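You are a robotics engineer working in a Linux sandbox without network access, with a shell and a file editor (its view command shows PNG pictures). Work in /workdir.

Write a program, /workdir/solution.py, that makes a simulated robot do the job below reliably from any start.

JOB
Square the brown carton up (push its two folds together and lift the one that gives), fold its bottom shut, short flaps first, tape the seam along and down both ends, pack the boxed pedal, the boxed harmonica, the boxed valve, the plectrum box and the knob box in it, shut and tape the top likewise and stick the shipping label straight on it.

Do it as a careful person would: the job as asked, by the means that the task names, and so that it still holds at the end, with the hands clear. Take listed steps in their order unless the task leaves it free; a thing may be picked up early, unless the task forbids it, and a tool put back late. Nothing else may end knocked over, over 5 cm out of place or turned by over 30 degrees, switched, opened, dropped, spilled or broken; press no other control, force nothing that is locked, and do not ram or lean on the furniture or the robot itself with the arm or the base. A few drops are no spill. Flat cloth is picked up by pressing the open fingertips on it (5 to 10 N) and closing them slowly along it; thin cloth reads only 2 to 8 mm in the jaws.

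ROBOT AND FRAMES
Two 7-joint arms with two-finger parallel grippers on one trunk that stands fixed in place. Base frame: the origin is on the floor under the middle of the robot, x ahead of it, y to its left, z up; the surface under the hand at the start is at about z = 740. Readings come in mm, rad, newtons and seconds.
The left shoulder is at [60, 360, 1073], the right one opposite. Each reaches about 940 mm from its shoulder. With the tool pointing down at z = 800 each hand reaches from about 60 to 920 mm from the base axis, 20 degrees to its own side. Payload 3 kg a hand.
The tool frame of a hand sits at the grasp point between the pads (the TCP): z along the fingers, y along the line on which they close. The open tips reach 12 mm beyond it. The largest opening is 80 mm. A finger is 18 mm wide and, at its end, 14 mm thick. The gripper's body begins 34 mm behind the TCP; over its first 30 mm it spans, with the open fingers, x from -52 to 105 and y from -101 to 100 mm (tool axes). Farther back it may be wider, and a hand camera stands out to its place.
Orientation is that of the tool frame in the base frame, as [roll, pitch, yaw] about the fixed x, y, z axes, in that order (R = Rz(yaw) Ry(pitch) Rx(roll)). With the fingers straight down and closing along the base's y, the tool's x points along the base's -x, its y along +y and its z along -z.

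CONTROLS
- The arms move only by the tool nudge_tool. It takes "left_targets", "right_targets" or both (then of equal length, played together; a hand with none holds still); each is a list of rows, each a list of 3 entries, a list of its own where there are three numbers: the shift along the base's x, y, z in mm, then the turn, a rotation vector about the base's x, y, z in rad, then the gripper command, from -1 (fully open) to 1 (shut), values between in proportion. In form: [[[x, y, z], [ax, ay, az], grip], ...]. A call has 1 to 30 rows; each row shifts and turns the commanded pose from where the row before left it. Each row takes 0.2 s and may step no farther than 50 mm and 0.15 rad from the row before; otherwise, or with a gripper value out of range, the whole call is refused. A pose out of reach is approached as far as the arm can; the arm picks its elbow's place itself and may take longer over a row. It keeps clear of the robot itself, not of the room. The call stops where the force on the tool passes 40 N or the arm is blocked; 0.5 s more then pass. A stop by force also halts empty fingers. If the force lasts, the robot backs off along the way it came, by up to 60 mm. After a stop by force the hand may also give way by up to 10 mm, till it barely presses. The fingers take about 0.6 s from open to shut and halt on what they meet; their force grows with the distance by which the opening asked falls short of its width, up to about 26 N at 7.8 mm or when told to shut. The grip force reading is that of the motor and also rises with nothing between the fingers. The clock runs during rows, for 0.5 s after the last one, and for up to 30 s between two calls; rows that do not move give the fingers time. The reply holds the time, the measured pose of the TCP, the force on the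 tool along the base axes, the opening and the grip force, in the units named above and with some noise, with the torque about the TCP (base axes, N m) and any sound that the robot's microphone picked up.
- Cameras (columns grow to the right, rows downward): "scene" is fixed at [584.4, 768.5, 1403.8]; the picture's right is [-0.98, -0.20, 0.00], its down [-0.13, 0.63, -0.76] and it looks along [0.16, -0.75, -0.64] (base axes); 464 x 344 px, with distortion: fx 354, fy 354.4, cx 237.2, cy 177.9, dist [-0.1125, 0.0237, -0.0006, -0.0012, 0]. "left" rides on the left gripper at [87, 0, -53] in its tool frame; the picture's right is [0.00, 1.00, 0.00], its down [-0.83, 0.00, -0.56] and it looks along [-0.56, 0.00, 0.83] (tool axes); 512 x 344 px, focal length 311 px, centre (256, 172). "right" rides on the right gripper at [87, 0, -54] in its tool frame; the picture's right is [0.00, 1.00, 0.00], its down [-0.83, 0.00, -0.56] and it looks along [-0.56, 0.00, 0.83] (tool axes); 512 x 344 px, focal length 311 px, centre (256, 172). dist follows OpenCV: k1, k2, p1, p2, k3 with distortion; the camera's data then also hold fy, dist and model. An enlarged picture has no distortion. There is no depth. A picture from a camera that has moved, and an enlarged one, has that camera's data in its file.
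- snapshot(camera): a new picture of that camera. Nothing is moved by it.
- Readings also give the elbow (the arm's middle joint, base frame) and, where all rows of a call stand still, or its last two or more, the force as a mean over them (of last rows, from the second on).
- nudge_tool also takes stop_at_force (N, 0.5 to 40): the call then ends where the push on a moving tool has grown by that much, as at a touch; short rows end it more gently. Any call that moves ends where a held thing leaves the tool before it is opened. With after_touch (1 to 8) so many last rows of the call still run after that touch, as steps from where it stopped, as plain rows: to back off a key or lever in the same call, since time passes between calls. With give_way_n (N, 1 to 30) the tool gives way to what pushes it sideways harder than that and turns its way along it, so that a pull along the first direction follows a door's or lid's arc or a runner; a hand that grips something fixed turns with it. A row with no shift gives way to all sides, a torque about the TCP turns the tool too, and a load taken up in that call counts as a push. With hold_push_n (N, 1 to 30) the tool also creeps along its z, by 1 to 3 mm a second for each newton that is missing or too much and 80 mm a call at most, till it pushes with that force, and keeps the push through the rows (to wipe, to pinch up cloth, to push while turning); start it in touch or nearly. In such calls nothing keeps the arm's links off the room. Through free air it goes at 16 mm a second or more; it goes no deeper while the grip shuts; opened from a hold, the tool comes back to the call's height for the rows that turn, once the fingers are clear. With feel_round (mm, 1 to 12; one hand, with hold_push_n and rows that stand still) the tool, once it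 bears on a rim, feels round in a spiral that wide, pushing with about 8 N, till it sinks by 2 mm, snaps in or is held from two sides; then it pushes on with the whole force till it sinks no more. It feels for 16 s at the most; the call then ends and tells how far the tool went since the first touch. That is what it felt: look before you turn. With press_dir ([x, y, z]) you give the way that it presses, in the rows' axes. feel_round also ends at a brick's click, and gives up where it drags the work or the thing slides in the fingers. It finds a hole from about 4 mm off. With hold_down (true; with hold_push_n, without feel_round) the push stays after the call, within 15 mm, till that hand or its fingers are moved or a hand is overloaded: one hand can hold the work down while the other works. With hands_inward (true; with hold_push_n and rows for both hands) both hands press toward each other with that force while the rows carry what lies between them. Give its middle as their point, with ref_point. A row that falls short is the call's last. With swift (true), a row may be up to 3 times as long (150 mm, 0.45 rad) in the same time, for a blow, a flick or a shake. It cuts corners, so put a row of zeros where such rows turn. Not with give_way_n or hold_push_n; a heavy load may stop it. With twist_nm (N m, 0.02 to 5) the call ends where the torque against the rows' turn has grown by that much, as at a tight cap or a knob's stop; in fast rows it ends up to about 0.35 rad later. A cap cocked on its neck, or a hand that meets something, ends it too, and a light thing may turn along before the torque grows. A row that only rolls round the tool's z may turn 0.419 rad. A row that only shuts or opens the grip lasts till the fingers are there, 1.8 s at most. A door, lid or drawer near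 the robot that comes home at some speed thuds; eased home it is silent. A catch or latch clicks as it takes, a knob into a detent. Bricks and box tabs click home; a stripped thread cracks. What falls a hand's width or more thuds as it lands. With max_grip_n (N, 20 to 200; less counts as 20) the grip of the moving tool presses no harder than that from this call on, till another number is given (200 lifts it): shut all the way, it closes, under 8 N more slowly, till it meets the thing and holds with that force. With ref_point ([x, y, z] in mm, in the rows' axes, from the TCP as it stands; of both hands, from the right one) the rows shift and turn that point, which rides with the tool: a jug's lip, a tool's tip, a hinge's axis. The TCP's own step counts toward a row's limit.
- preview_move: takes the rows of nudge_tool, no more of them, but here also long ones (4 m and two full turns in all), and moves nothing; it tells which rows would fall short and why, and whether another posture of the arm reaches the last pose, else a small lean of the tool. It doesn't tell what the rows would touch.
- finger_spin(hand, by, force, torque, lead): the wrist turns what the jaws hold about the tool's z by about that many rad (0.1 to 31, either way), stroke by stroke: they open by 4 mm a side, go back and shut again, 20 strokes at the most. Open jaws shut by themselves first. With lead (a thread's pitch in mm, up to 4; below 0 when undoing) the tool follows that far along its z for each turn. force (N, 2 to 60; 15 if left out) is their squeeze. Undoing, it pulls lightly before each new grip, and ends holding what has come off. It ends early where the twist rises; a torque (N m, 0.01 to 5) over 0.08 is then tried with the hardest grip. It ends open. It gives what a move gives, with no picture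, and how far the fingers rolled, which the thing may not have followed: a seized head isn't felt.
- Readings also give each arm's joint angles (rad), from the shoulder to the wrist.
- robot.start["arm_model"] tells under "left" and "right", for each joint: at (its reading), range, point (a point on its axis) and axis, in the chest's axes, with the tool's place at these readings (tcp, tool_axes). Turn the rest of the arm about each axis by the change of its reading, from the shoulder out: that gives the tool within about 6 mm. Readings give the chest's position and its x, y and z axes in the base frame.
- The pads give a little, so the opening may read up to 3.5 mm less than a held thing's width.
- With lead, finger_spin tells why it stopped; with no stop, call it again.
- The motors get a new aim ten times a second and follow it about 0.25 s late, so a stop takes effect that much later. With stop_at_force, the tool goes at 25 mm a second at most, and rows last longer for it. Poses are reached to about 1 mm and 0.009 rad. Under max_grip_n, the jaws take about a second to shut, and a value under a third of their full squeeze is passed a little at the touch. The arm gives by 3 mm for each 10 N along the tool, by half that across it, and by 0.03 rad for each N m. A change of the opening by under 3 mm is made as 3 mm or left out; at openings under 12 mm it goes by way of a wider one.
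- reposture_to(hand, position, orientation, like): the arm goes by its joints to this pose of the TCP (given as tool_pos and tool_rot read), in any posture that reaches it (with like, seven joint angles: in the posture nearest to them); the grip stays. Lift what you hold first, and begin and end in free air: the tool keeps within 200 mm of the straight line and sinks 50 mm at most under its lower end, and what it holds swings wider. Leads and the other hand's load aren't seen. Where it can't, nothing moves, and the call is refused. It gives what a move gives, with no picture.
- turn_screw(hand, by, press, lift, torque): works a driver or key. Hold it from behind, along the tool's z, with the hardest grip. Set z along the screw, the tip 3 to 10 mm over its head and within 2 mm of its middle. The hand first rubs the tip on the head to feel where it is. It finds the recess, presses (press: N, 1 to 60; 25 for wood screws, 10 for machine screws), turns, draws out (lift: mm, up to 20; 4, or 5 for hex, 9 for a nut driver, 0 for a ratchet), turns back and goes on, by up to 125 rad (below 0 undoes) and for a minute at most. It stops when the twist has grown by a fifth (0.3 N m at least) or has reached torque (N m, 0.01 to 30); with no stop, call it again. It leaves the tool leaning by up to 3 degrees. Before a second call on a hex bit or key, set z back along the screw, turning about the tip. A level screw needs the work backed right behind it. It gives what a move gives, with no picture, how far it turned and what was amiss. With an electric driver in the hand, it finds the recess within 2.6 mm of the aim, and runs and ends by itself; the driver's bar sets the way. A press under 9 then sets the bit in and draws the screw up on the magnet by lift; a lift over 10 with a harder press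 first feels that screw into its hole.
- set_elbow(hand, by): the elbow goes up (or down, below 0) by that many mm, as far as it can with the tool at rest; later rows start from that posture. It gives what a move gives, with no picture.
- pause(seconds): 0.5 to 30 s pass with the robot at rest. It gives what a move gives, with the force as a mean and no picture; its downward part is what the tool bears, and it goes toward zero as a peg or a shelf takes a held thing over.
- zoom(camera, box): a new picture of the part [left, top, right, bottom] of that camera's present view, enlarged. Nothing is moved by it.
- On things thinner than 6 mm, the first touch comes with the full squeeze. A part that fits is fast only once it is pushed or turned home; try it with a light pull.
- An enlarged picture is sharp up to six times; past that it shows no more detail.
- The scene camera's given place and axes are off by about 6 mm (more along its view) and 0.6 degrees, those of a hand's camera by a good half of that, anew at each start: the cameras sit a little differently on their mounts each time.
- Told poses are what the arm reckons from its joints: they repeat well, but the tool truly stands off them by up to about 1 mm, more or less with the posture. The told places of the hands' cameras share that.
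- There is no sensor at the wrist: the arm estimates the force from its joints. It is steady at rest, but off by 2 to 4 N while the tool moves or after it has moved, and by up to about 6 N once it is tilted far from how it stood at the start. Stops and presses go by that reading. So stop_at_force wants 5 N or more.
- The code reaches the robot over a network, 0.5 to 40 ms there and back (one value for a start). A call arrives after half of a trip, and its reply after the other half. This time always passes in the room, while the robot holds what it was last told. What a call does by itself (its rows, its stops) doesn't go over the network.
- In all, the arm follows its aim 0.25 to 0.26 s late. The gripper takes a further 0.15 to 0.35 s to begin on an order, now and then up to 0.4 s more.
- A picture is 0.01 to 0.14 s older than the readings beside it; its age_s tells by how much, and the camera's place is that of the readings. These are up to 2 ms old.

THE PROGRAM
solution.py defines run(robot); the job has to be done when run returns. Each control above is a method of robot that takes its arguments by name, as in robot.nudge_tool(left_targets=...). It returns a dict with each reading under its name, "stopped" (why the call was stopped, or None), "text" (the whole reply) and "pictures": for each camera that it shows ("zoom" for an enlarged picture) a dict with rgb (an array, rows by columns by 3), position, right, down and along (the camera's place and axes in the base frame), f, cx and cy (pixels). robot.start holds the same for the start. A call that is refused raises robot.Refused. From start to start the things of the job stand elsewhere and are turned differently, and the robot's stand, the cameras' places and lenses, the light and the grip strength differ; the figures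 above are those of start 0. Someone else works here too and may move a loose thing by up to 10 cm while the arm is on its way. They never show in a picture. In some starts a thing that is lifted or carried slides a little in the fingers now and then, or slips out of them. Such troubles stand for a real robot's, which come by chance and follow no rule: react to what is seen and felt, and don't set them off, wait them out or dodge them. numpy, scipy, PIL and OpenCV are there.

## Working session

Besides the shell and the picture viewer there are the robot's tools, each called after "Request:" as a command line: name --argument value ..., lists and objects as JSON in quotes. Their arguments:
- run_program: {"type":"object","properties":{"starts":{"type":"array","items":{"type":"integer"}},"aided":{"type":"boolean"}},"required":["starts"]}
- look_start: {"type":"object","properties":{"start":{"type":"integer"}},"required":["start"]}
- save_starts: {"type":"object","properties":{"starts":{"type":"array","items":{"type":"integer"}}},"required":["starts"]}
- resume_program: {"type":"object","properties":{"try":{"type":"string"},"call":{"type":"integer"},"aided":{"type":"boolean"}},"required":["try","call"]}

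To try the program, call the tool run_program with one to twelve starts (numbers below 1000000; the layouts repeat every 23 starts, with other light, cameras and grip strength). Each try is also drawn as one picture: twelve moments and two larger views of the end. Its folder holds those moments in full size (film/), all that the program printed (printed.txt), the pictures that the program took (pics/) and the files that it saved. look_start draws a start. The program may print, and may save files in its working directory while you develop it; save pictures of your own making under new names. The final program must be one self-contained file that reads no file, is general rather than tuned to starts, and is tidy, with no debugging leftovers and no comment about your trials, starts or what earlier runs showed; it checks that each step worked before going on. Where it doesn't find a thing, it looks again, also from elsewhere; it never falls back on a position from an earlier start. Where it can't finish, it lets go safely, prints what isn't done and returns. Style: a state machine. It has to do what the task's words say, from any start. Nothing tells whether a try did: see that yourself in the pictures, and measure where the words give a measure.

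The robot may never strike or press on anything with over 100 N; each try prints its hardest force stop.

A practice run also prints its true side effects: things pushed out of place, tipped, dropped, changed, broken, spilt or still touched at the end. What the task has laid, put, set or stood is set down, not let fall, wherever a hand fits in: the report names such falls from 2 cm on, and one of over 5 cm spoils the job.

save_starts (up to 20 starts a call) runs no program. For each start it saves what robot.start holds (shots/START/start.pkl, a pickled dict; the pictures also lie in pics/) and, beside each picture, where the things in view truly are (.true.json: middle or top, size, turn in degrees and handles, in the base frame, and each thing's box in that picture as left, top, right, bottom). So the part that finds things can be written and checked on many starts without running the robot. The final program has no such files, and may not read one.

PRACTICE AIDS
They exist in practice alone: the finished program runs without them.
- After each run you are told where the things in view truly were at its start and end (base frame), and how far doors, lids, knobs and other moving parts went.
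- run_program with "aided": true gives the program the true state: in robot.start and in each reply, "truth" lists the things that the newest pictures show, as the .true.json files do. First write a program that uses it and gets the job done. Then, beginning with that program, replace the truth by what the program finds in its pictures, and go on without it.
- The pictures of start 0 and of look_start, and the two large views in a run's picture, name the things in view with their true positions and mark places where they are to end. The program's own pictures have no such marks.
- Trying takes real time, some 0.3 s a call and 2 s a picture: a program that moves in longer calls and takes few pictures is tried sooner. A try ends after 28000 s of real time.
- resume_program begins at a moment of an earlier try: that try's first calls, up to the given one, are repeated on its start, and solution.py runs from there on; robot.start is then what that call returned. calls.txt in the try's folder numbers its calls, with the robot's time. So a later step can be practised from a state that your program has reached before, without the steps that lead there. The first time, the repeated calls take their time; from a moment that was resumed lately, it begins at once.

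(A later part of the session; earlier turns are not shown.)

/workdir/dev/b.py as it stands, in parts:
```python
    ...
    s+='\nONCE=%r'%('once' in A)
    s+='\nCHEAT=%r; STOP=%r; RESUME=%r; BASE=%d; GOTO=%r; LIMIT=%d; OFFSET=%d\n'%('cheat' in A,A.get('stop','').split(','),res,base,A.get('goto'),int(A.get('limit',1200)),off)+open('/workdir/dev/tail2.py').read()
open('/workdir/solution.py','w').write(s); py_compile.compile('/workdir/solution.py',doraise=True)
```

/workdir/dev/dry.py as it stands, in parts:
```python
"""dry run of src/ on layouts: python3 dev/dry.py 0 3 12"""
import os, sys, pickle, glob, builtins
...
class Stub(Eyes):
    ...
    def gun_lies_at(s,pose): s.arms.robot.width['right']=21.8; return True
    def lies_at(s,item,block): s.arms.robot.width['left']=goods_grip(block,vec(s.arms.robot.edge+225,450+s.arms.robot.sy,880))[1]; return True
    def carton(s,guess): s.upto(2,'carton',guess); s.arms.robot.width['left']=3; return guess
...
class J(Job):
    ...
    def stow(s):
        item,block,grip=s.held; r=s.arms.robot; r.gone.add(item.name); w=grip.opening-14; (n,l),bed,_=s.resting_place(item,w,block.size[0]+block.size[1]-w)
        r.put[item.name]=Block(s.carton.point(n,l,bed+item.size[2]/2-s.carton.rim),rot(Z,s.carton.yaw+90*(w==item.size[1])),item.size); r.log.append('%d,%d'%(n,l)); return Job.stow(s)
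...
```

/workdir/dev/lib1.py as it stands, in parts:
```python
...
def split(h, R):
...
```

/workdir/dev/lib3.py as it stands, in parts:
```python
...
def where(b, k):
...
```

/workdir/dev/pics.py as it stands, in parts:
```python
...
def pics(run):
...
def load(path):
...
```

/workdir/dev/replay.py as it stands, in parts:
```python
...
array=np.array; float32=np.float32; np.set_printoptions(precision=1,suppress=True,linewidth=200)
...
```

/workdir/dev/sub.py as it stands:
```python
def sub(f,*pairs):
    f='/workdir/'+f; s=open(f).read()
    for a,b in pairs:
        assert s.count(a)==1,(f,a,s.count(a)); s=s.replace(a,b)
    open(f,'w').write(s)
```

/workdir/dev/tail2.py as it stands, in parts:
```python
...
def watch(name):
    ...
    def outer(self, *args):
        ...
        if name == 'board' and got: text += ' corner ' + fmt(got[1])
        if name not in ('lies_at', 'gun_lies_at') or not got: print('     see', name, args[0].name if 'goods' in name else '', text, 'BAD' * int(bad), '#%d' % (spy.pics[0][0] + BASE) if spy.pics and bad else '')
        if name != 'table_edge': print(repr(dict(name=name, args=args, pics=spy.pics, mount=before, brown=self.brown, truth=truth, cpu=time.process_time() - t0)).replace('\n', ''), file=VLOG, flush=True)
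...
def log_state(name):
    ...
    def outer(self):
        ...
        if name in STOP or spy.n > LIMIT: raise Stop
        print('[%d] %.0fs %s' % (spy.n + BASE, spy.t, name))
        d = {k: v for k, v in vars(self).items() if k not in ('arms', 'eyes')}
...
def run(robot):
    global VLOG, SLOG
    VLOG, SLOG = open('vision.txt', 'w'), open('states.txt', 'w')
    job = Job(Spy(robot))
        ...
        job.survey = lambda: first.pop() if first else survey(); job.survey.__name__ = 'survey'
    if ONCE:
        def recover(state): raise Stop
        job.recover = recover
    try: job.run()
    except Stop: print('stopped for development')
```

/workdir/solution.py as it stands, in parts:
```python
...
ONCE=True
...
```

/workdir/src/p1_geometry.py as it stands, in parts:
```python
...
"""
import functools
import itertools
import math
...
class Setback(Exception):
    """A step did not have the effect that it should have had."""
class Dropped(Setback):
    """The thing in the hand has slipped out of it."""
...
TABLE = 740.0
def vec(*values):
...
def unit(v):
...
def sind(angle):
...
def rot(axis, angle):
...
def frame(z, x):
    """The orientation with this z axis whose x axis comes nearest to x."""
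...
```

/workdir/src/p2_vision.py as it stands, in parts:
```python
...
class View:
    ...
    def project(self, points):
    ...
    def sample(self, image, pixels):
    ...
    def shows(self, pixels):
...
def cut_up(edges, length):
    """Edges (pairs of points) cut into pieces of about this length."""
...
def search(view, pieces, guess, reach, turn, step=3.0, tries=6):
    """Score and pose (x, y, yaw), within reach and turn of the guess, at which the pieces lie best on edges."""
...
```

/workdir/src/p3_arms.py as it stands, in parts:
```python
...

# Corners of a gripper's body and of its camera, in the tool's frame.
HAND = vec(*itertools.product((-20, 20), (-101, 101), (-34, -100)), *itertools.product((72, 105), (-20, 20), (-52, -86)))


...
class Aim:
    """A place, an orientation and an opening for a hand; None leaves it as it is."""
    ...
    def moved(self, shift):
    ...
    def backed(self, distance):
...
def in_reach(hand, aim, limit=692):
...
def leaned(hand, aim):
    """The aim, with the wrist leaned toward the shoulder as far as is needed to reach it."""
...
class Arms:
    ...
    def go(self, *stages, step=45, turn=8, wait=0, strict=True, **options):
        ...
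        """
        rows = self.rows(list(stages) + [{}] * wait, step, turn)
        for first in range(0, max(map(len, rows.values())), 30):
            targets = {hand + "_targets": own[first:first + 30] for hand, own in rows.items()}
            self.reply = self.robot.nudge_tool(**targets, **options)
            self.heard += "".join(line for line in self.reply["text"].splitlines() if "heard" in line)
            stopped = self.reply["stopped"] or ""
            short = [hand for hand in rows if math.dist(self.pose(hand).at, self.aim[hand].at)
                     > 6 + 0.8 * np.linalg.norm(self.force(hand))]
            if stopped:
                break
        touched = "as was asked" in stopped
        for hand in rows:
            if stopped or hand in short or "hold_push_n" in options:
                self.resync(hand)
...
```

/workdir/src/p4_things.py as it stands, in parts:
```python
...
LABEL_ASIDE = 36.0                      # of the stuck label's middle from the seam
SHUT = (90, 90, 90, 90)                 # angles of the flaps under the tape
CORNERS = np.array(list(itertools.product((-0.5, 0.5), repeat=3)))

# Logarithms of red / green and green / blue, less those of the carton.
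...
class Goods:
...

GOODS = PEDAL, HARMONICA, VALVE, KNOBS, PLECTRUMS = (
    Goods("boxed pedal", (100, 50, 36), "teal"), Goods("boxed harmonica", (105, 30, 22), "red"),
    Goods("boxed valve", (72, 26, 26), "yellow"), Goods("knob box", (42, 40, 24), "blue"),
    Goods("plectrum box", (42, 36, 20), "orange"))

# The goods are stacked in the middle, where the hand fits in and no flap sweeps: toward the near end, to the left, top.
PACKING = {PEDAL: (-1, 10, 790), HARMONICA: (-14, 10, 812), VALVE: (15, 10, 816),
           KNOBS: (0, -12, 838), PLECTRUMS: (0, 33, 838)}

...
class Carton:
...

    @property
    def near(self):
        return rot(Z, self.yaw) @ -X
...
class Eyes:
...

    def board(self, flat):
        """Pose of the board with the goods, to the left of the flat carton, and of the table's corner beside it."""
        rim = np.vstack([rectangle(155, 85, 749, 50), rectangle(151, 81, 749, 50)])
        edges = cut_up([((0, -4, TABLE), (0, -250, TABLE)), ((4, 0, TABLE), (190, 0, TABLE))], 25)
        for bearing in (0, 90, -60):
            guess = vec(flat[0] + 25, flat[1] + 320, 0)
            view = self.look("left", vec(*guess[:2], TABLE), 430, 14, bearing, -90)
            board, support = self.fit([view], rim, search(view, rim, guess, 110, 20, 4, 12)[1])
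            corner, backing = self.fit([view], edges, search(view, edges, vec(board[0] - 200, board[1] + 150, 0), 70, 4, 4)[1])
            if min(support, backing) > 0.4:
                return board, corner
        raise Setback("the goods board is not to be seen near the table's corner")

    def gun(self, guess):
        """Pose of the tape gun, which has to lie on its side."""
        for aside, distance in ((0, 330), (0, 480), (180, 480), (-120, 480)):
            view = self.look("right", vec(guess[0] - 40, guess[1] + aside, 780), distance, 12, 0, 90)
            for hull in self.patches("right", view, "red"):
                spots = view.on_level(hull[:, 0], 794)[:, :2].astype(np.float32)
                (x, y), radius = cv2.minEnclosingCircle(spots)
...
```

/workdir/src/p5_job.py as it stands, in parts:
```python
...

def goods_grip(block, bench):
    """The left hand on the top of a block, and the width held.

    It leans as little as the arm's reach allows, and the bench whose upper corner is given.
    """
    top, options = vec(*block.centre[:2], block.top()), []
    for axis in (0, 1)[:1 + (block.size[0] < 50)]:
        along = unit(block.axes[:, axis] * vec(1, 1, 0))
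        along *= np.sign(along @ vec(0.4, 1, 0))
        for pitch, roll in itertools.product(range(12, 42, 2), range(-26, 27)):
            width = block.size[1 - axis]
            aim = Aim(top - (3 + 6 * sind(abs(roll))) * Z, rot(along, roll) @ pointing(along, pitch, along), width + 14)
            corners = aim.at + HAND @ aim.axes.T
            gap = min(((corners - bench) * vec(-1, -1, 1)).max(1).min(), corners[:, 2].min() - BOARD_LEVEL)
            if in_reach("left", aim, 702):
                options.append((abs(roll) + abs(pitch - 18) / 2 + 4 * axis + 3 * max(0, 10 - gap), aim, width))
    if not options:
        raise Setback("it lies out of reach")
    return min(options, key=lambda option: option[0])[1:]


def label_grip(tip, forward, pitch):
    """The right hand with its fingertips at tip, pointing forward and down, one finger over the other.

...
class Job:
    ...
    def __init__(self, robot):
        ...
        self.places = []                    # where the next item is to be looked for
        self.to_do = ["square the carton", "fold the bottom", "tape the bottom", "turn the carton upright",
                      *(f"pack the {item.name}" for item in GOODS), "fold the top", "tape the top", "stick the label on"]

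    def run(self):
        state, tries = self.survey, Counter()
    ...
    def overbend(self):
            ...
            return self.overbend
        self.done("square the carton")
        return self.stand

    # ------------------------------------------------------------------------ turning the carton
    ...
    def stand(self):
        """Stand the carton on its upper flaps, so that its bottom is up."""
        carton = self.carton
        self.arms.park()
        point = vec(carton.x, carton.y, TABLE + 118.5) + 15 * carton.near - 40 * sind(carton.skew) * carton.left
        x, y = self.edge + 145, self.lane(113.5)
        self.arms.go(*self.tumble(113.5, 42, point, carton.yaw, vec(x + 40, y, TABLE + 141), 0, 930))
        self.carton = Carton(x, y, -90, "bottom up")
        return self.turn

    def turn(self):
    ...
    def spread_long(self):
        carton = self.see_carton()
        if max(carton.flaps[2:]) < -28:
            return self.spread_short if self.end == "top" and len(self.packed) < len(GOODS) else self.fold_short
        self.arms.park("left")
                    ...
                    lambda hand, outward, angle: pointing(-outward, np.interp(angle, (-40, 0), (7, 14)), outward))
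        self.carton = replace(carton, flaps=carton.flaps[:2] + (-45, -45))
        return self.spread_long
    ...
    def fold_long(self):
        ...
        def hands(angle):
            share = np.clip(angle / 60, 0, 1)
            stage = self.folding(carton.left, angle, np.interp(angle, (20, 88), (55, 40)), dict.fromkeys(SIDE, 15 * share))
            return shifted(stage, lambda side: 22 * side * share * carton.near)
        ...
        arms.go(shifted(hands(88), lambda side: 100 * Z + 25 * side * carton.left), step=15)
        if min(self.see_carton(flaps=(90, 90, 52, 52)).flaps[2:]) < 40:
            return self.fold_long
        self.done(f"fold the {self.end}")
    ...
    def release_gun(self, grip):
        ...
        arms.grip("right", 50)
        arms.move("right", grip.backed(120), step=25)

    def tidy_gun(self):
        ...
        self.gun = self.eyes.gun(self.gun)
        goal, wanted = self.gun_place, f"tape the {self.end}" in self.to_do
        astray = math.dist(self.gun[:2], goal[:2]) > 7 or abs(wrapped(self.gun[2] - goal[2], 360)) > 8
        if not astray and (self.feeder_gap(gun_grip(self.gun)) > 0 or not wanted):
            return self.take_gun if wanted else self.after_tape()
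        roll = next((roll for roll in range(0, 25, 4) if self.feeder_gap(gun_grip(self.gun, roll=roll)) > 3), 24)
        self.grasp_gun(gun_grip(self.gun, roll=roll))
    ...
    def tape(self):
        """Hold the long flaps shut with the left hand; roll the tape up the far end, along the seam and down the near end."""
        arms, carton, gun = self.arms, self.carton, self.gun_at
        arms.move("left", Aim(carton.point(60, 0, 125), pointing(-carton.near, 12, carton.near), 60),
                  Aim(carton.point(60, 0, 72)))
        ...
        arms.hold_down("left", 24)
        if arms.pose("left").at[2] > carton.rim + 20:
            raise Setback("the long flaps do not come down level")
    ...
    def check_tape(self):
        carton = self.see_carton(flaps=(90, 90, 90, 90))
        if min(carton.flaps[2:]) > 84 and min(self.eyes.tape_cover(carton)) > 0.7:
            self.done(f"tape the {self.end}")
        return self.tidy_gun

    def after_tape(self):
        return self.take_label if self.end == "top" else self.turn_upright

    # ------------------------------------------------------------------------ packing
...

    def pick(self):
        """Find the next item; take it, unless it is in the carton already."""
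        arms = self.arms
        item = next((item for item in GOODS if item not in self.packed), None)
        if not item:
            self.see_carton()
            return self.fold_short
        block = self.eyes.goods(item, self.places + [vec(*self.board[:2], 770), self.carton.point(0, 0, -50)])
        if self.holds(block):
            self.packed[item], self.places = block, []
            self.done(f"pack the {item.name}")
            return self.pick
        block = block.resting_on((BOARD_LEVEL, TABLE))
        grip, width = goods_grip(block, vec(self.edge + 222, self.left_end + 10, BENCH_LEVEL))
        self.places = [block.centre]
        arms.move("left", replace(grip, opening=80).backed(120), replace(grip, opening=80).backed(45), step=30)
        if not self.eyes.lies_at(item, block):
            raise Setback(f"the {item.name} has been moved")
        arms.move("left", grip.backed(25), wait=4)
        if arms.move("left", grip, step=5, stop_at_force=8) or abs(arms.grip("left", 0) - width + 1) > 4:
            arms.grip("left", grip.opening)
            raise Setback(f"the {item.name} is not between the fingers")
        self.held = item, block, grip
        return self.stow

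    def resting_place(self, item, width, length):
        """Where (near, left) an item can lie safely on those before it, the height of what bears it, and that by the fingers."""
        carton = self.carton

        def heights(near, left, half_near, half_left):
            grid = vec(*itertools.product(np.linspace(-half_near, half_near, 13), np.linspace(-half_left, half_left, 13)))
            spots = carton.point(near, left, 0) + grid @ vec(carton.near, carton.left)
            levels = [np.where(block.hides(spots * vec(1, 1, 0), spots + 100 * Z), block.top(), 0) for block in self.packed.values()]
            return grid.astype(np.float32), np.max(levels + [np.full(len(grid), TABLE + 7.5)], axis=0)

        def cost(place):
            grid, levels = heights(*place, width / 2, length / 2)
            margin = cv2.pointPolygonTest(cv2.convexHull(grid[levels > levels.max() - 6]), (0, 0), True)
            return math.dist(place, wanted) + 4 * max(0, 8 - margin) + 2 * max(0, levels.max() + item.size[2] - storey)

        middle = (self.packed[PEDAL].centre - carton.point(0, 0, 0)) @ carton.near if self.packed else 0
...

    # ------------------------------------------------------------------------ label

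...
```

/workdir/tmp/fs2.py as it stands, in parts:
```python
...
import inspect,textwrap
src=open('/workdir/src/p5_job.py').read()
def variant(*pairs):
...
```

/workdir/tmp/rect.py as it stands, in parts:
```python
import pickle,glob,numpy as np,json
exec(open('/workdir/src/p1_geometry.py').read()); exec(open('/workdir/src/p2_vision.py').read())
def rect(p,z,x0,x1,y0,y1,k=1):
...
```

View /workdir/tmp/m.png

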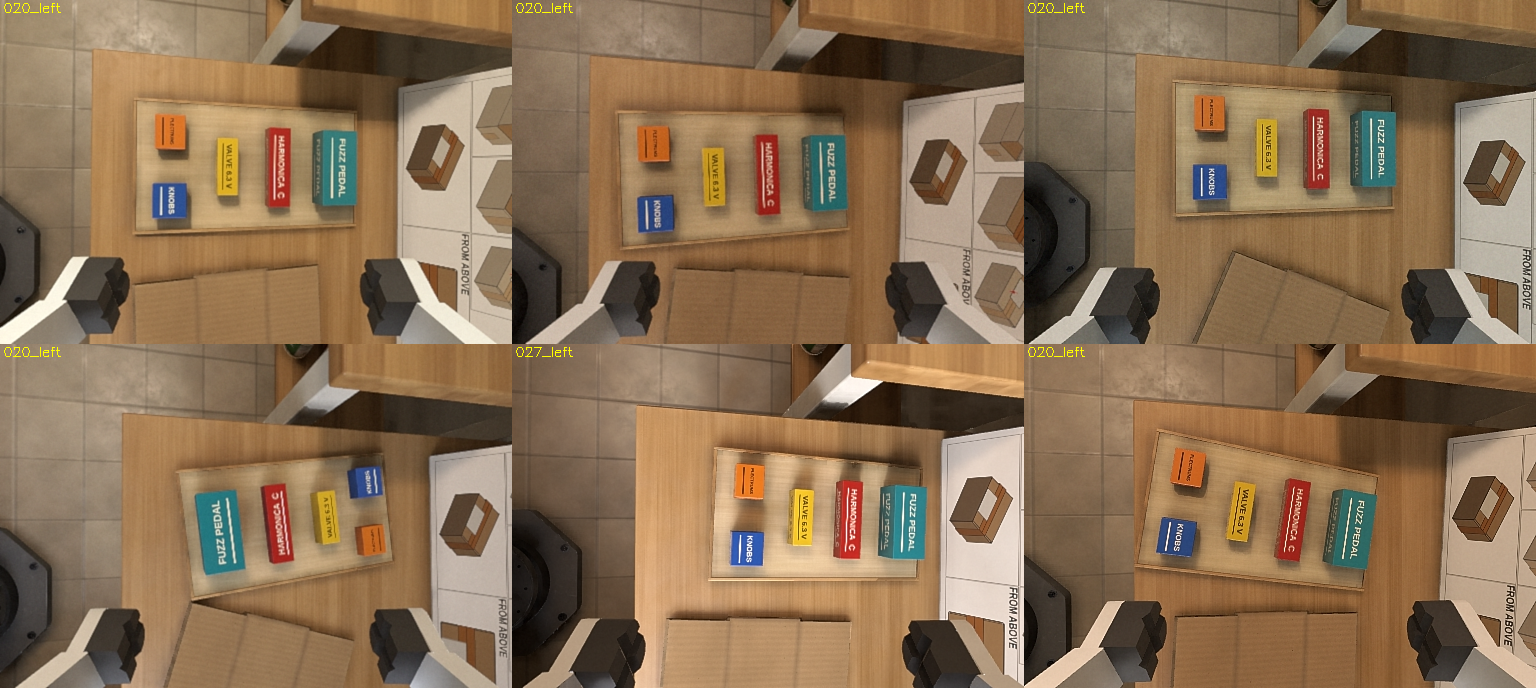

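```bash
cd /workdir; python3 - <<'EOF'
import pickle, numpy as np
L=pickle.load(open('dev/layouts.pkl','rb')); sy=np.array([0,-1,-1,0,2,0,-1,-1,0,2,0,1,-2,-1,0,0,-2,-1,0,1,-1,-2,0])*50
for i in range(23):
    T=dict(L[i]); c=T['brown carton']; g=T.get('red tape gun',dict(centre=[700,0])); edge=560 if max(c['centre'][0],g['centre'][0])>738 else 510; b=T.get('goods board')
    print(i,edge,'flat',np.round(np.subtract(c['centre'][:2],(edge,440+sy[i]+75))),round(c['yaw']+90),'board',b and (np.round(np.subtract(b['centre'][:2],(edge,440+sy[i]))),round(b['yaw'])))
EOF
python3 - <<'EOF'
exec(open('/workdir/dev/sub.py').read())
s=open('/workdir/src/p4_things.py').read(); a=s.index('    def board(self, flat):'); b=s.index('    def gun(self, guess):')
s=s[:a]+'''    def board(self, flat):
        """Pose of the board with the goods, to the left of the flat carton, and of the table's corner beside it."""
        rim = np.vstack([rectangle(155, 85, 749, 50), rectangle(151, 81, 749, 50)])
        edges = cut_up([((0, -4, TABLE), (0, -250, TABLE)), ((190, 0, TABLE), (4, 0, TABLE))], 25)
        inward = 7 * np.cross(Z, unit(edges[:, 1] - edges[:, 0]))
        corners = vec(*itertools.product(flat[0] - np.arange(90, 300, 4), flat[1] + np.arange(380, 560, 4), [0]))
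        for bearing, distance in ((0, 430), (0, 520), (90, 520)):
            view = self.look("left", vec(flat[0], flat[1] + 330, TABLE), distance, 14, bearing, -90)
            warmth = cv2.blur(view.channels[..., 1:].sum(-1), (5, 5))       # the table is browner than the floor
            inner, outer = (view.sample(warmth, view.project(corners[:, None] + edges.mean(1) + side * inward))
                            for side in (1, -1))
            rough = corners[np.clip(inner - outer, -0.3, 0.3).mean(1).argmax()]
            corner, backing = self.fit([view], edges, search(view, edges, rough, 9, 2)[1])
            board, support = self.fit([view], rim, search(view, rim, corner + vec(205, -140, 0), 55, 20, 4, 12)[1])
            if min(support, backing) > 0.4:
                return board, corner
        raise Setback("the goods board is not to be seen near the table's corner")

'''+s[b:]
open('/workdir/src/p4_things.py','w').write(s)
EOF
python3 dev/replay.py board '061*'
```

```text
0 560 flat [ 180. -471.] 2 board (array([ 205., -145.]), -90)
1 510 flat [ 205. -441.] 11 board (array([ 186., -114.]), 84)
2 510 flat [ 183. -448.] -4 board (array([ 196., -147.]), -92)
3 510 flat [ 186. -472.] 8 board (array([ 205., -145.]), -90)
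4 510 flat [ 212. -464.] -7 board (array([ 189., -148.]), -88)
5 510 flat [ 222. -439.] 1 board (array([ 216., -145.]), -88)
6 510 flat [ 159. -454.] 1 board (array([ 245., -140.]), 89)
7 510 flat [ 183. -464.] 17 board (array([ 216., -146.]), -94)
8 560 flat [ 185. -447.] 1 board (array([ 160., -153.]), -92)
9 510 flat [ 183. -470.] 8 board None
10 510 flat [ 145. -457.] 7 board (array([ 226., -137.]), 103)
11 560 flat [ 180. -469.] 0 board (array([ 188., -144.]), -91)
12 510 flat [ 193. -474.] -24 board (array([ 200., -116.]), -90)
13 560 flat [ 174. -459.] -17 board None
14 510 flat [ 190. -445.] 0 board None
15 510 flat [ 179. -462.] -12 board (array([ 194., -147.]), -91)
16 510 flat [ 154. -457.] -5 board (array([ 246., -140.]), -92)
17 510 flat [ 190. -445.] 0 board (array([ 204., -117.]), -89)
18 510 flat [ 212. -455.] -6 board (array([ 204., -145.]), -88)
19 560 flat [ 168. -459.] -3 board (array([ 168., -145.]), -99)
20 510 flat [ 186. -453.] -1 board (array([ 226., -152.]), -91)
21 510 flat [ 181. -458.] 14 board (array([ 222., -157.]), -90)
22 510 flat [ 157. -437.] 4 board (array([ 203., -143.]), -90)
061_start0 16 board  766,296,-0.1 err 1.0,0.6,-0.1 562,441,-0.2 pics 1 0.6s
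061_start12 16 board  712,223,0.4 err 2.2,-1.2,0.4 511,340,-0.1 pics 1 0.8s
061_start13 16 board  789,252,7.1 err -1.3,0.0,0.1 559,390,0.0 pics 1 0.8s
061_start16 22 board  759,198,-2.2 err 3.3,-1.6,-0.2 509,338,0.0 pics 1 0.6s
061_start19 16 board  729,344,-9.0 err 1.3,-1.4,-0.0 560,492,0.2 pics 1 0.6s
061_start4 16 board  699,391,2.1 err 0.4,-0.8,0.1 510,541,-0.1 pics 1 0.6s
```

```bash
cd /workdir; cat tmp/t7.py; python3 - <<'EOF'
exec(open('dev/sub.py').read())
sub('src/p4_things.py',
('''flat[0] - np.arange(90, 300, 4), flat[1] + np.arange(380, 560, 4), [0]))''','''flat[0] - np.arange(40, 330, 4), flat[1] + np.arange(330, 590, 4), [0]))'''),
('''            inner, outer = (view.sample(warmth, view.project(corners[:, None] + edges.mean(1) + side * inward))
                            for side in (1, -1))
            rough = corners[np.clip(inner - outer, -0.3, 0.3).mean(1).argmax()]
''','''            inner, outer = (view.project(corners[:, None] + edges.mean(1) + side * inward) for side in (1, -1))
            steps = np.clip(view.sample(warmth, inner) - view.sample(warmth, outer), -0.3, 0.3)
            rough = corners[(steps * view.shows(inner) * view.shows(outer)).sum(1).argmax()]
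'''))
sub('src/p3_arms.py',
('''# Corners of a gripper's body and of its camera, in the tool's frame.
HAND = vec(*itertools.product((-20, 20), (-101, 101), (-34, -100)), *itertools.product((72, 105), (-20, 20), (-52, -86)))
''','''# Points on the outside of a gripper's body and of its camera, in the tool's frame.
HAND = vec(*itertools.product((-20, 20), (-101, 101), (-34, -56, -78, -100)),
           *itertools.product((72, 105), (-20, 20), (-52, -86)))
'''),
('''        rows = self.rows(list(stages) + [{}] * wait, step, turn)
        for first in range(0, max(map(len, rows.values())), 30):
            targets = {hand + "_targets": own[first:first + 30] for hand, own in rows.items()}
            self.reply = self.robot.nudge_tool(**targets, **options)
            self.heard += "".join(line for line in self.reply["text"].splitlines() if "heard" in line)
            stopped = self.reply["stopped"] or ""
            short = [hand for hand in rows if math.dist(self.pose(hand).at, self.aim[hand].at)
                     > 6 + 0.8 * np.linalg.norm(self.force(hand))]
            if stopped:
                break
''','''        due = {hand: aim.at for hand, aim in self.aim.items()}
        rows = self.rows(list(stages) + [{}] * wait, step, turn)
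        for first in range(0, max(map(len, rows.values())), 30):
            batch = {hand: own[first:first + 30] for hand, own in rows.items()}
            self.reply = self.robot.nudge_tool(**{hand + "_targets": batch[hand] for hand in rows}, **options)
            self.heard += "".join(line for line in self.reply["text"].splitlines() if "heard" in line)
            stopped = self.reply["stopped"] or ""
            due = {hand: due[hand] + np.sum([row[0] for row in batch[hand]], axis=0) for hand in rows}
            short = [hand for hand in rows
                     if math.dist(self.pose(hand).at, due[hand]) > 6 + 0.8 * np.linalg.norm(self.force(hand))]
            if stopped or short:
                break
'''),
('''            if stopped or hand in short or "hold_push_n" in options:''','''            if stopped or short or "hold_push_n" in options:'''))
s=open('src/p5_job.py').read(); a=s.index('    top, options = vec(*block.centre[:2]'); b=s.index('    if not options:')
s=s[:a]+'''    top, floor, options = block.top(), block.corners()[:, 2].min(), []
    for axis in (0, 1)[:1 + (block.size[0] < 50)]:
        along, width = unit(block.axes[:, axis] * vec(1, 1, 0)), block.size[1 - axis]
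        along *= np.sign(along @ vec(0.4, 1, 0))
        for pitch, roll in itertools.product(range(12, 46, 2), range(-26, 27)):
            axes = rot(along, roll) @ pointing(along, pitch, along)
            tips = np.abs(axes[2]) @ (9, width / 2 + 21, 12)        # how far the open fingers reach under the TCP
            height = max(top - 3 - 6 * sind(abs(roll)), floor + 2 + tips)
            bite = top - height + np.abs(axes[2]) @ (4, -width / 2, 12)
            aim = Aim(vec(*block.centre[:2], height), axes, width + 14)
            outside = aim.at + HAND @ axes.T
            gap = min(((outside - bench) * vec(-1, -1, 1)).max(1).min(), outside[:, 2].min() - BOARD_LEVEL)
            if in_reach("left", aim, 702) and bite > 5:
                cost = abs(roll) + abs(pitch - 18) / 2 + 4 * axis + 3 * max(0, 10 - gap) + 3 * max(0, 10 - bite)
                options.append((cost, aim, width))
'''+s[b:]
open('src/p5_job.py','w').write(s)
EOF
```

```text
import glob,pickle,json,sys
for f in sorted(glob.glob('/workdir/src/p*.py')): exec(compile(open(f).read(),f,'exec'))
L=pickle.load(open('/workdir/dev/layouts.pkl','rb'))
SY=[0,-1,-1,0,2,0,-1,-1,0,2,0,1,-2,-1,0,0,-2,-1,0,1,-1,-2,0]
for i in range(23):
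    T=L[i]; edge=560 if max(T['brown carton']['centre'][0],T.get('red tape gun',dict(centre=[0]))['centre'][0])>738 else 510; out=[]
    bl=[Block(vec(*T[g.name]['centre']),rot(Z,T[g.name]['yaw']),g.size) for g in GOODS]
    for k,b in enumerate(bl):
        bench=vec(edge+225,450+50*SY[i],880); a,w=goods_grip(b,bench); c=a.at+HAND@a.axes.T
        body=a.at+vec(*itertools.product((-20,0,20),range(-101,102,10),(-34,)))@a.axes.T
        g=min([(np.abs((body-o.centre)@o.axes)-vec(*o.size)/2).max(1).min() for o in bl[k+1:]]+[99])
        roll=math.degrees(math.asin(a.axes[2,1]))
        if abs(roll)>5 or g<12: out.append('%s x%d r%d az%d low%d bench%d nb%d'%(GOODS[k].name[-5:],b.centre[0],roll,math.degrees(math.atan2(a.axes[1,0],a.axes[0,0])),c[:,2].min(),((c-bench)*vec(-1,-1,1)).max(1).min(),g))
    print(i,*out,sep=' | ')
T=L[13]; b=Block(vec(*T['knob box']['centre']),rot(Z,T['knob box']['yaw']),KNOBS.size); top=vec(*b.centre[:2],b.top()); along=b.axes[:,0]
for p in range(10,42,4):
    for roll in range(0,40):
        a=Aim(top-3*Z,rot(along,-roll)@pointing(along,p,along))
        if in_reach('left',a,703): c=a.at+HAND@a.axes.T; print(p,roll,'low %.0f'%c[:,2].min(),'ymax',c[c[:,1].argmax()].round()); break
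```

```bash
cd /workdir; python3 - <<'EOF'
s=open('tmp/t7.py').read(); s=s[:s.index("T=L[13]")]
s=s.replace("a,w=goods_grip(b,bench); c=a.at+HAND@a.axes.T","\n        try: a,w=goods_grip(b,bench)\n        except Setback: out.append(GOODS[k].name+' NONE'); continue\n        c=a.at+HAND@a.axes.T; bite=b.top()-a.at[2]+np.abs(a.axes[2])@(4,-w/2,12)")
s=s.replace("nb%d'%(","nb%d p%d bite%d'%(").replace(".min(),g))",".min(),g,math.degrees(math.asin(a.axes[2,0])),bite))").replace("bench=vec(edge+225,450+50*SY[i],880); ","bench=vec(edge+222,450+50*SY[i],880)")
open('tmp/t7.py','w').write(s)
EOF
python3 tmp/t7.py
```

```text
0 | pedal x875 r13 az94 low778 bench71 nb10 p17 bite10
1
2
3
4
5
6
7
8
9
10 | b box x834 r6 az105 low778 bench9 nb30 p25 bite13
11 | pedal x858 r6 az90 low793 bench71 nb25 p17 bite13
12
13 | b box x894 r-9 az3 low776 bench0 nb13 p21 bite10
14 | b box x878 r12 az90 low773 bench9 nb32 p21 bite7
15
16 | pedal x866 r16 az91 low777 bench61 nb10 p11 bite9
17
18
19
20 | pedal x846 r7 az91 low792 bench76 nb24 p15 bite13
21 | pedal x842 r10 az92 low788 bench78 nb20 p13 bite12
22
```

```bash
cd /workdir; python3 - <<'EOF'
exec(open('dev/sub.py').read())
s=open('src/p5_job.py').read(); a=s.index('def goods_grip(block, bench):'); b=s.index('    if not options:')
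s=s[:a]+'''def goods_grip(block, bench):
    """The left hand on the top of a block, and the width held.

    It leans as little as the arm's reach allows, and the bench whose upper corner is given. A small block
    may be taken by either pair of sides, and be drawn away from the bench by the closing fingers.
    """
    top, floor, small, options = block.top(), block.corners()[:, 2].min(), block.size[0] < 50, []
    for axis, drawn in itertools.product((0, 1), (0, 6, 12)) if small else [(0, 0)]:
        along, width = unit(block.axes[:, axis] * vec(1, 1, 0)), block.size[1 - axis]
        along *= np.sign(along @ vec(0.4, 1, 0))
        across, opening = np.cross(Z, along), width + 14 + 2 * drawn
        middle = block.centre - drawn * np.sign(across.sum()) * across
        for pitch, roll in itertools.product(range(12, 46, 3), range(-26, 27)):
            axes = rot(along, roll) @ pointing(along, pitch, along)
            tips = np.abs(axes[2]) @ (9, opening / 2 + 14, 12)      # how far the open fingers reach under the TCP
            aim = Aim(vec(*middle[:2], max(top - 3 - 6 * sind(abs(roll)), floor + 2 + tips)), axes, opening)
            bite = top - aim.at[2] + np.abs(axes[2]) @ (4, -width / 2, 12)
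            outside = aim.at + HAND @ axes.T
            gap = min(((outside - bench) * vec(-1, -1, 1)).max(1).min(), outside[:, 2].min() - BOARD_LEVEL)
            if bite > 5 and in_reach("left", aim, 702):
                cost = abs(roll) + abs(pitch - 18) / 2 + 4 * axis + drawn / 2 + 3 * max(0, 10 - gap) + 3 * max(0, 10 - bite)
                options.append((cost, aim, width))
'''+s[b:]
open('src/p5_job.py','w').write(s)
sub('src/p4_things.py',
('''GOODS = PEDAL, HARMONICA, VALVE, KNOBS, PLECTRUMS = (''','''GOODS = PEDAL, HARMONICA, VALVE, PLECTRUMS, KNOBS = ('''),
('''Goods("knob box", (42, 40, 24), "blue"),
    Goods("plectrum box", (42, 36, 20), "orange"))''','''Goods("plectrum box", (42, 36, 20), "orange"),
    Goods("knob box", (42, 40, 24), "blue"))'''),
('''KNOBS: (0, -12, 838), PLECTRUMS: (0, 33, 838)}''','''PLECTRUMS: (0, -12, 838), KNOBS: (0, 33, 838)}'''))
EOF
sed -i 's/if abs(roll)>5 or g<12:/if abs(roll)>5 or g<12 or a.opening>w+14 or abs(a.axes[0,0])>.5:/; s/bite%d'"'"'%(/bite%d dr%d'"'"'%(/; s/,bite))/,bite,(a.opening-w-14)\/2))/' tmp/t7.py; time python3 tmp/t7.py; grep -n "stow\|pick" runs/061_start13/trace.txt | cut -c1-170 | sed -n 1,200p | grep -v "pick:604" | cut -d' ' -f1,3-13 | head -70
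```

```text
0 | pedal x875 r13 az94 low778 bench71 nb10 p17 bite10 dr0
1
2
3
4
5
6 | m box x864 r0 az0 low789 bench93 nb19 p18 bite15 dr0 | b box x866 r-1 az-1 low791 bench9 nb99 p17 bite15 dr0
7
8
9
10 | m box x853 r0 az13 low789 bench63 nb19 p18 bite15 dr0 | b box x834 r7 az106 low776 bench11 nb99 p26 bite12 dr0
11 | pedal x858 r6 az90 low793 bench71 nb25 p17 bite13 dr0
12
13 | m box x904 r0 az6 low782 bench75 nb14 p30 bite15 dr0 | b box x894 r-7 az3 low780 bench10 nb99 p20 bite9 dr12
14 | m box x871 r0 az-4 low789 bench69 nb19 p18 bite15 dr0 | b box x878 r8 az89 low778 bench12 nb99 p23 bite9 dr12
15
16 | pedal x866 r16 az91 low777 bench61 nb10 p11 bite9 dr0
17
18
19
20 | pedal x846 r8 az91 low790 bench79 nb22 p17 bite12 dr0
21 | pedal x842 r12 az93 low782 bench84 nb14 p17 bite11 dr0
22
312:375 pick:612 nud l[683 220 818] F[-3  0  1] o79.6
313:376 pick:613 nud l[683 220 819] F[-2  0  0] o79.6
314:378 pick:615 nud l[682 227 800] F[ 0  0 -2] o63.4
315:379 pick:616 nud l[682 234 776] F[-1  1  0] o63.4
316:380 pick:616 nud l[682 234 776] F[-1  0  0] o49.8
317:381 stow:655 nud l[681 235 806] F[ 1 -2 -5] o49.8 q[
318:382 stow:656 nud l[662 -22 872] F[-1  1 -5] o49.8 q[
319:383 stow:657 nud l[662 -22 792] F[ 0  0 -2] o49.8
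320:384 stow:658 nud l[662 -22 775] F[-1 -1 -3] o49.8 q[ 0.6
321:385 stow:659 nud l[662 -22 775] F[ 0  1 -2] o59.8
322:386 stow:661 nud l[662 -22 872] F[-2  0 -2] o59.8 q[
323:387 stow:662 nud l[661 -22 953] F[ 0  0 -3] o59.8
332:400 pick:612 nud l[764 231 806] F[-1  0  1] o79.8
333:401 pick:613 nud l[764 232 805] F[-2  1  2] o79.8
334:403 pick:615 nud l[763 237 787] F[ 0 -1 -1] o43.8 q[
335:404 pick:616 nud l[762 245 762] F[0 0 0] o43.8 q[ 0.3
336:405 pick:616 nud l[762 245 762] F[-1  0  0] o29.6
337:406 stow:655 nud l[762 245 793] F[-1 -1 -2] o29.6 q[ 0.3
338:407 stow:656 nud l[671 -24 873] F[0 0 1] o29.6 q[ 0.7
339:408 stow:657 nud l[679 -24 811] F[ 0  0 -2] o29.6
340:409 stow:658 nud l[679 -24 798] F[-1  3  0] o29.6
341:410 stow:659 nud l[679 -24 799] F[1 2 3] o39.4 q[ 0.7
342:411 stow:661 nud l[667 -20 875] F[ 0  0 -1] o39.6
343:412 stow:662 nud l[660 -19 954] F[-1  0 -1] o39.6 q[
352:425 pick:612 nud l[829 244 812] F[-1 -1 -1] o79.6 q[ 0.3
353:426 pick:613 nud l[829 244 812] F[-1  0  0] o79.6
354:428 pick:615 nud l[830 250 793] F[-1  1 -3] o39.6 q[
355:429 pick:616 nud l[829 257 768] F[ 0 -2 -2] o39.6 q[
356:430 pick:616 nud l[830 257 770] F[1 0 1] o25.0 q[ 0.2
357:431 stow:655 nud l[829 256 798] F[ 1  0 -2] o25.0
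358:432 stow:656 nud l[653 -19 876] F[-2  0  0] o25.0
359:433 stow:657 nud l[647 -18 831] F[1 0 0] o25.0 q[ 0.6
360:434 stow:658 nud l[647 -19 819] F[0 0 0] o24.8 q[ 0.6
361:435 stow:659 nud l[647 -18 820] F[-2  0  3] o35.6
362:436 stow:661 nud l[653 -18 875] F[ 0 -1 -1] o35.8 q[
363:437 stow:662 nud l[660 -18 955] F[ 1  1 -2] o35.8
382:465 pick:612 nud l[877 293 805] F[ 1  1 -1] o80.0
383:466 pick:613 nud l[877 293 804] F[ 0  1 -2] o80.0
384:468 pick:615 nud l[884 300 787] F[-1 -1 -1] o56.0 q[ 0.1
385:469 pick:616 nud l[893 306 772] F[-2  0  0] o55.9
386:470 pick:617 nud l[892 306 773] F[2 0 1] o55.9 q[ 0.1
real	0m25.296s
user	0m25.282s
sys	0m0.088s
```

```bash
cd /workdir; python3 - <<'EOF'
exec(open('dev/sub.py').read())
sub('src/p5_job.py',
('''        self.to_do = ["square the carton", "fold the bottom",''','''        self.to_do = ["square the carton", "stand the carton on end", "fold the bottom",'''),
(''' "tape the bottom", "turn the carton upright",
                      *(f"pack the {item.name}" for item in GOODS), "fold the top", "tape the top", "stick the label on"]
''',''' "tape the bottom",
                      "turn the carton upright", *(f"pack the {item.name}" for item in GOODS),
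                      "fold the top", "tape the top", "stick the label on"]
'''),
('''    @property
    def end(self):''','''    def next_step(self):
        """The state that begins the first step that is still to do."""
        return {"square": self.align, "stand": self.stand, "fold": self.spread_long, "tape": self.take_gun,
                "turn": self.turn_upright, "pack": self.spread_long, "stick": self.take_label}[self.to_do[0].split()[0]]

    @property
    def end(self):'''),
('''        self.done("square the carton")
        return self.stand
''','''        self.done("square the carton")
        return self.tidy_gun
'''),
('''        carton = self.carton
        self.arms.park()
        point = vec(carton.x, carton.y, TABLE + 118.5)''','''        carton = self.see_carton()
        self.arms.park()
        point = vec(carton.x, carton.y, TABLE + 118.5)'''),
('''        self.carton = Carton(x, y, -90, "bottom up")
''','''        self.carton = Carton(x, y, -90, "bottom up")
        self.done("stand the carton on end")
'''),
('''carton.flaps[:2] + (-45, -45))''','''carton.flaps[:2] + (-55, -55))'''),
('''self.see_carton(flaps=(90, 90, 52, 52))''','''self.see_carton(flaps=AJAR)'''),
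('''flaps[2:]) < 40:
            return self.fold_long''','''flaps[2:]) < 34:
            return self.fold_long'''),
('''        goal, wanted = self.gun_place, f"tape the {self.end}" in self.to_do
''','''        goal, wanted = self.gun_place, "tape the top" in self.to_do
'''),
('''            return self.take_gun if wanted else self.after_tape()
''','''            return self.next_step()
'''),
('''        arms.move("right", grip.backed(120), step=25)
''','''        arms.move("right", grip.backed(40), grip.backed(40).moved(80 * Z), step=25)
'''),
('''        arms, carton, gun = self.arms, self.carton, self.gun_at
''','''        self.carton = self.eyes.carton(self.carton)
        arms, carton, gun = self.arms, self.carton, self.gun_at
'''),
('''> carton.rim + 20:''','''> carton.rim + 18.5:'''),
('''        carton = self.see_carton(flaps=(90, 90, 90, 90))
        if min(carton.flaps[2:]) > 84 and min(self.eyes.tape_cover(carton)) > 0.7:
            self.done(f"tape the {self.end}")
        return self.tidy_gun

    def after_tape(self):
        return self.take_label if self.end == "top" else self.turn_upright
''','''        seam, *tails = self.eyes.tape_cover(self.see_carton(flaps=SHUT))
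        if seam < 0.5:
            self.carton = replace(self.carton, flaps=AJAR)
        elif seam > 0.9 and min(tails) > 0.65:
            self.done(f"tape the {self.end}")
        return self.tidy_gun
'''))
sub('src/p4_things.py',
('''SHUT = (90, 90, 90, 90)                 # angles of the flaps under the tape
''','''SHUT = (90, 90, 90, 90)                 # angles of the flaps under the tape
AJAR = (90, 90, 45, 45)                 # and as they spring back without it
'''),
('''HARMONICA: (-14, 10, 812), VALVE: (15, 10, 816),''','''HARMONICA: (-14, 10, 812), VALVE: (16, 10, 816),'''))
s=open('src/p5_job.py').read(); a=s.index('    def pick(self):'); b=s.index('    # ------------------------------------------------------------------------ label')
s=s[:a]+'''    def pick(self):
        """Find the next item; take it, unless it is in the carton already."""
        arms = self.arms
        item = next((item for item in GOODS if item not in self.packed), None)
        if not item:
            return self.spread_long
        block = self.eyes.goods(item, self.places + [vec(*self.board[:2], 770), self.carton.point(0, 0, -50)])
        if self.holds(block):
            return self.count_in(item, block)
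        block = block.resting_on((BOARD_LEVEL, TABLE))
        grip, width = goods_grip(block, vec(self.edge + 222, self.left_end + 10, BENCH_LEVEL), 1 if item is VALVE else -3)
        self.places = [block.centre]
        arms.move("left", replace(grip, opening=80).backed(120), replace(grip, opening=80).backed(45), step=30)
        if not self.eyes.lies_at(item, block):
            raise Setback(f"the {item.name} has been moved")
        arms.move("left", grip.backed(25), wait=4)
        if arms.move("left", grip, step=5, stop_at_force=8) or abs(arms.grip("left", 0) - width + 1) > 4:
            arms.grip("left", grip.opening)
            raise Setback(f"the {item.name} is not between the fingers")
        self.held = item, block, grip, width
        return self.stow

    def count_in(self, item, block):
        self.packed[item], self.places = block, []
        self.done(f"pack the {item.name}")
        return self.pick

    def resting_place(self, item, size):
        """Where (near, left) a block can lie safely on those before it, the height of its bed, and that under the fingers."""
        carton = self.carton

        def heights(near, left, half_near, half_left):
            grid = vec(*itertools.product(np.linspace(-half_near, half_near, 13), np.linspace(-half_left, half_left, 13)))
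            spots = carton.point(near, left, 0) + grid @ vec(carton.near, carton.left)
            levels = [np.where(block.hides(spots * vec(1, 1, 0), spots + 100 * Z), block.top(), 0)
                      for block in self.packed.values()]
            return grid.astype(np.float32), np.max(levels + [np.full(len(grid), TABLE + 7.5)], axis=0)

        def cost(place):
            grid, levels = heights(*place, size[0] / 2 + 2, size[1] / 2)
            margin = cv2.pointPolygonTest(cv2.convexHull(grid[levels > levels.max() - 6]), (0, 0), True)
            return math.dist(place, wanted) + 4 * max(0, 7 - margin) + 2 * max(0, levels.max() + size[2] - storey)

        middle = (self.packed[PEDAL].centre - carton.point(0, 0, 0)) @ carton.near if self.packed else 0
        near, left, storey = PACKING[item]
        wanted = np.clip(middle, -8, 8) + near, left
        place = min(itertools.product(range(-24, 25), range(left - 4, left + 5, 4)), key=cost)
        return place, heights(*place, size[0] / 2, size[1] / 2)[1].max(), heights(*place, size[0] / 2 + 20, 12)[1].max()

    def stow(self):
        """Lower the held item onto its place, with the hand's body kept in the middle of the carton."""
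        arms, carton = self.arms, self.carton
        item, block, grip, width = self.held
        size = width, block.size[0] + block.size[1] - width, block.size[2]
        (near, left), bed, beside = self.resting_place(item, size)
        hang = grip.at[2] - block.corners()[:, 2].min()
        level = max(bed + hang, beside + 18, 777)
        roll = np.clip(0.6 * near, -10, 7) * np.interp(level, (808, 822), (1, 0.2))

        def inside(share, z):
            return Aim(carton.point((near - hang * sind(roll)) * share, left, z - carton.rim),
                       rot(carton.left, roll) @ pointing(carton.left, 18, carton.left))

        self.places = [carton.point(0, 0, -50), block.centre]
        arms.shift("left", 30 * Z, step=10)
        arms.move("left", Aim(vec(min(grip.at[0], 750), grip.at[1], 955)), leaned("left", inside(0, 955)), inside(0.5, 875),
                  step=25)
        arms.move("left", inside(1, level + 14), step=10)
        further = 25 if abs(near) < 9 and level == bed + hang else 0
        if arms.move("left", inside(1, max(level - further, 775)), step=3, stop_at_force=6):
            arms.shift("left", 1.5 * Z)
        if abs(arms.pose("left").opening - width + 1) > 4:
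            raise Dropped(f"the {item.name} has left the fingers")
        arms.grip("left", width + 10)
        self.held = None
        arms.move("left", inside(0.5, 875), step=10)
        arms.move("left", leaned("left", inside(0, 955)))
        block = Block(carton.point(near, left, bed + size[2] / 2 - carton.rim), rot(Z, carton.yaw), size)
        with contextlib.suppress(Setback):      # others may hide it
            block = self.eyes.goods(item, [block.centre])
        return self.count_in(item, block) if self.holds(block) else self.pick

    def put_back(self):
        arms, (_, block, grip, _) = self.arms, self.held
        holding = replace(grip, opening=0)
        arms.move("left", Aim(vec(*arms.aim["left"].at[:2], 960)), Aim(vec(min(grip.at[0], 750), grip.at[1], 960)),
                  holding.moved(25 * Z), step=25)
        arms.move("left", holding.moved(-5 * Z), step=3, stop_at_force=6)
        arms.grip("left", grip.opening)
        self.held, self.places = None, [block.centre]
        arms.move("left", grip.backed(120))
        return self.spread_long

'''+s[b:]
open('src/p5_job.py','w').write(s)
sub('src/p5_job.py',
('def goods_grip(block, bench):\n    """The left hand on the top of a block, and the width held.','def goods_grip(block, bench, height):\n    """The left hand on a block, at about this height over its top, and the width held.'),
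('max(top - 3 - 6 * sind(abs(roll)),','max(top + height - 6 * sind(abs(roll)),'))
sub('src/p1_geometry.py',('import functools\n','import contextlib\nimport functools\n'))
sub('dev/dry.py',
("450+s.arms.robot.sy,880))[1]","450+s.arms.robot.sy,880),1 if item is VALVE else -3)[1]"),
("item,block,grip=s.held; r=s.arms.robot; r.gone.add(item.name); w=grip.opening-14; (n,l),bed,_=s.resting_place(item,w,block.size[0]+block.size[1]-w)","item,block,grip,w=s.held; r=s.arms.robot; r.gone.add(item.name); (n,l),bed,_=s.resting_place(item,(w,block.size[0]+block.size[1]-w,block.size[2]))"))
sub('dev/tail2.py',
("print('     see', name,","print('     see', name,"),
("'#%d' % (spy.pics[0][0] + BASE) if spy.pics and bad else '')","'#%d' % (spy.pics[0][0] + BASE) if spy.pics else '', 'x%d' % len(spy.pics), file=LOG, flush=True)"),
("print('[%d] %.0fs %s' % (spy.n + BASE, spy.t, name))","print('[%d] %.0fs %s' % (spy.n + BASE, spy.t, name), file=LOG, flush=True)"),
("    global VLOG, SLOG\n","    global VLOG, SLOG, LOG\n    LOG = open('log.txt', 'w')\n"),
("    if ONCE:\n        def recover(state): raise Stop\n        job.recover = recover\n","    inner = job.recover\n    def recover(state):\n        print('SETBACK [%d] %s: %s' % (job.arms.robot.n + BASE, state.__name__, sys.exc_info()[1]), file=LOG, flush=True)\n        if ONCE: raise Stop\n        return inner(state)\n    job.recover = recover\n"))
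EOF
python3 dev/b.py cheat once; (time python3 dev/dry.py 12 16 > tmp/d1.txt 2>&1) & python3 dev/dry.py 4 13 > tmp/d2.txt 2>&1; wait; cat tmp/d1.txt tmp/d2.txt
```

```text
== 12 edge 510 calls 422 pics 91 t 1105 rep 7 flat [ 665. -128.    0.] align align shift[-20.   0.   0.] -1,10 -15,10 15,10 -1,-12 -1,33 
    overbend overbend:265 l [475. -93. 820.] err 0/0 SW 469 j7 0.00
    overbend overbend:268 left-table 2
    tape tape:566 hands 18 wrist/body
== 16 edge 510 calls 413 pics 90 t 1084 rep 8 flat [ 655. -117.    0.] align align -1,10 -15,10 15,10 -1,-12 -1,33 
    overbend overbend:265 l [454. -45. 865.] err 0/0 SW 446 j7 0.00
    tape tape:566 hands 18 wrist/body
    take_label take_label:717 r [ 645. -574.  837.] err 0/0 SW 523 j5 0.00
    take_label take_label:717 right-Rbench 12
== 4 edge 510 calls 423 pics 91 t 1106 rep 8 flat [665.  76.   0.] align align shift[ 0. 24.  0.] -1,10 -15,10 15,10 -1,-12 -1,33 
    overbend overbend:268 l [547. 111. 738.] err 4/1 SW 421 j5 0.00
    overbend overbend:268 left-table 1
    tape tape:566 hands 18 wrist/body
== 13 edge 560 calls 424 pics 91 t 1106 rep 9 flat [715. -68.   0.] align align shift[20. 28.  0.] -1,10 -15,10 15,10 -1,-12 -1,33 
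    overbend overbend:265 l [521. -21. 835.] err 0/0 SW 450 j7 0.00
    overbend overbend:268 left-table 2
    fold_long fold_long:457 hands 37 housing/housing
    tape tape:566 hands 18 wrist/body
    pick pick:631 left-Lbench 10
    stow stow:680 left-Lbench 10
real	0m45.756s
user	0m41.314s
sys	0m3.948s
```

```bash
cd /workdir; sed -i 's/dict.fromkeys(SIDE, 15 \* share)/dict.fromkeys(SIDE, 17 * share)/' src/p5_job.py; python3 dev/b.py limit=850
```

```text
(no output)
```

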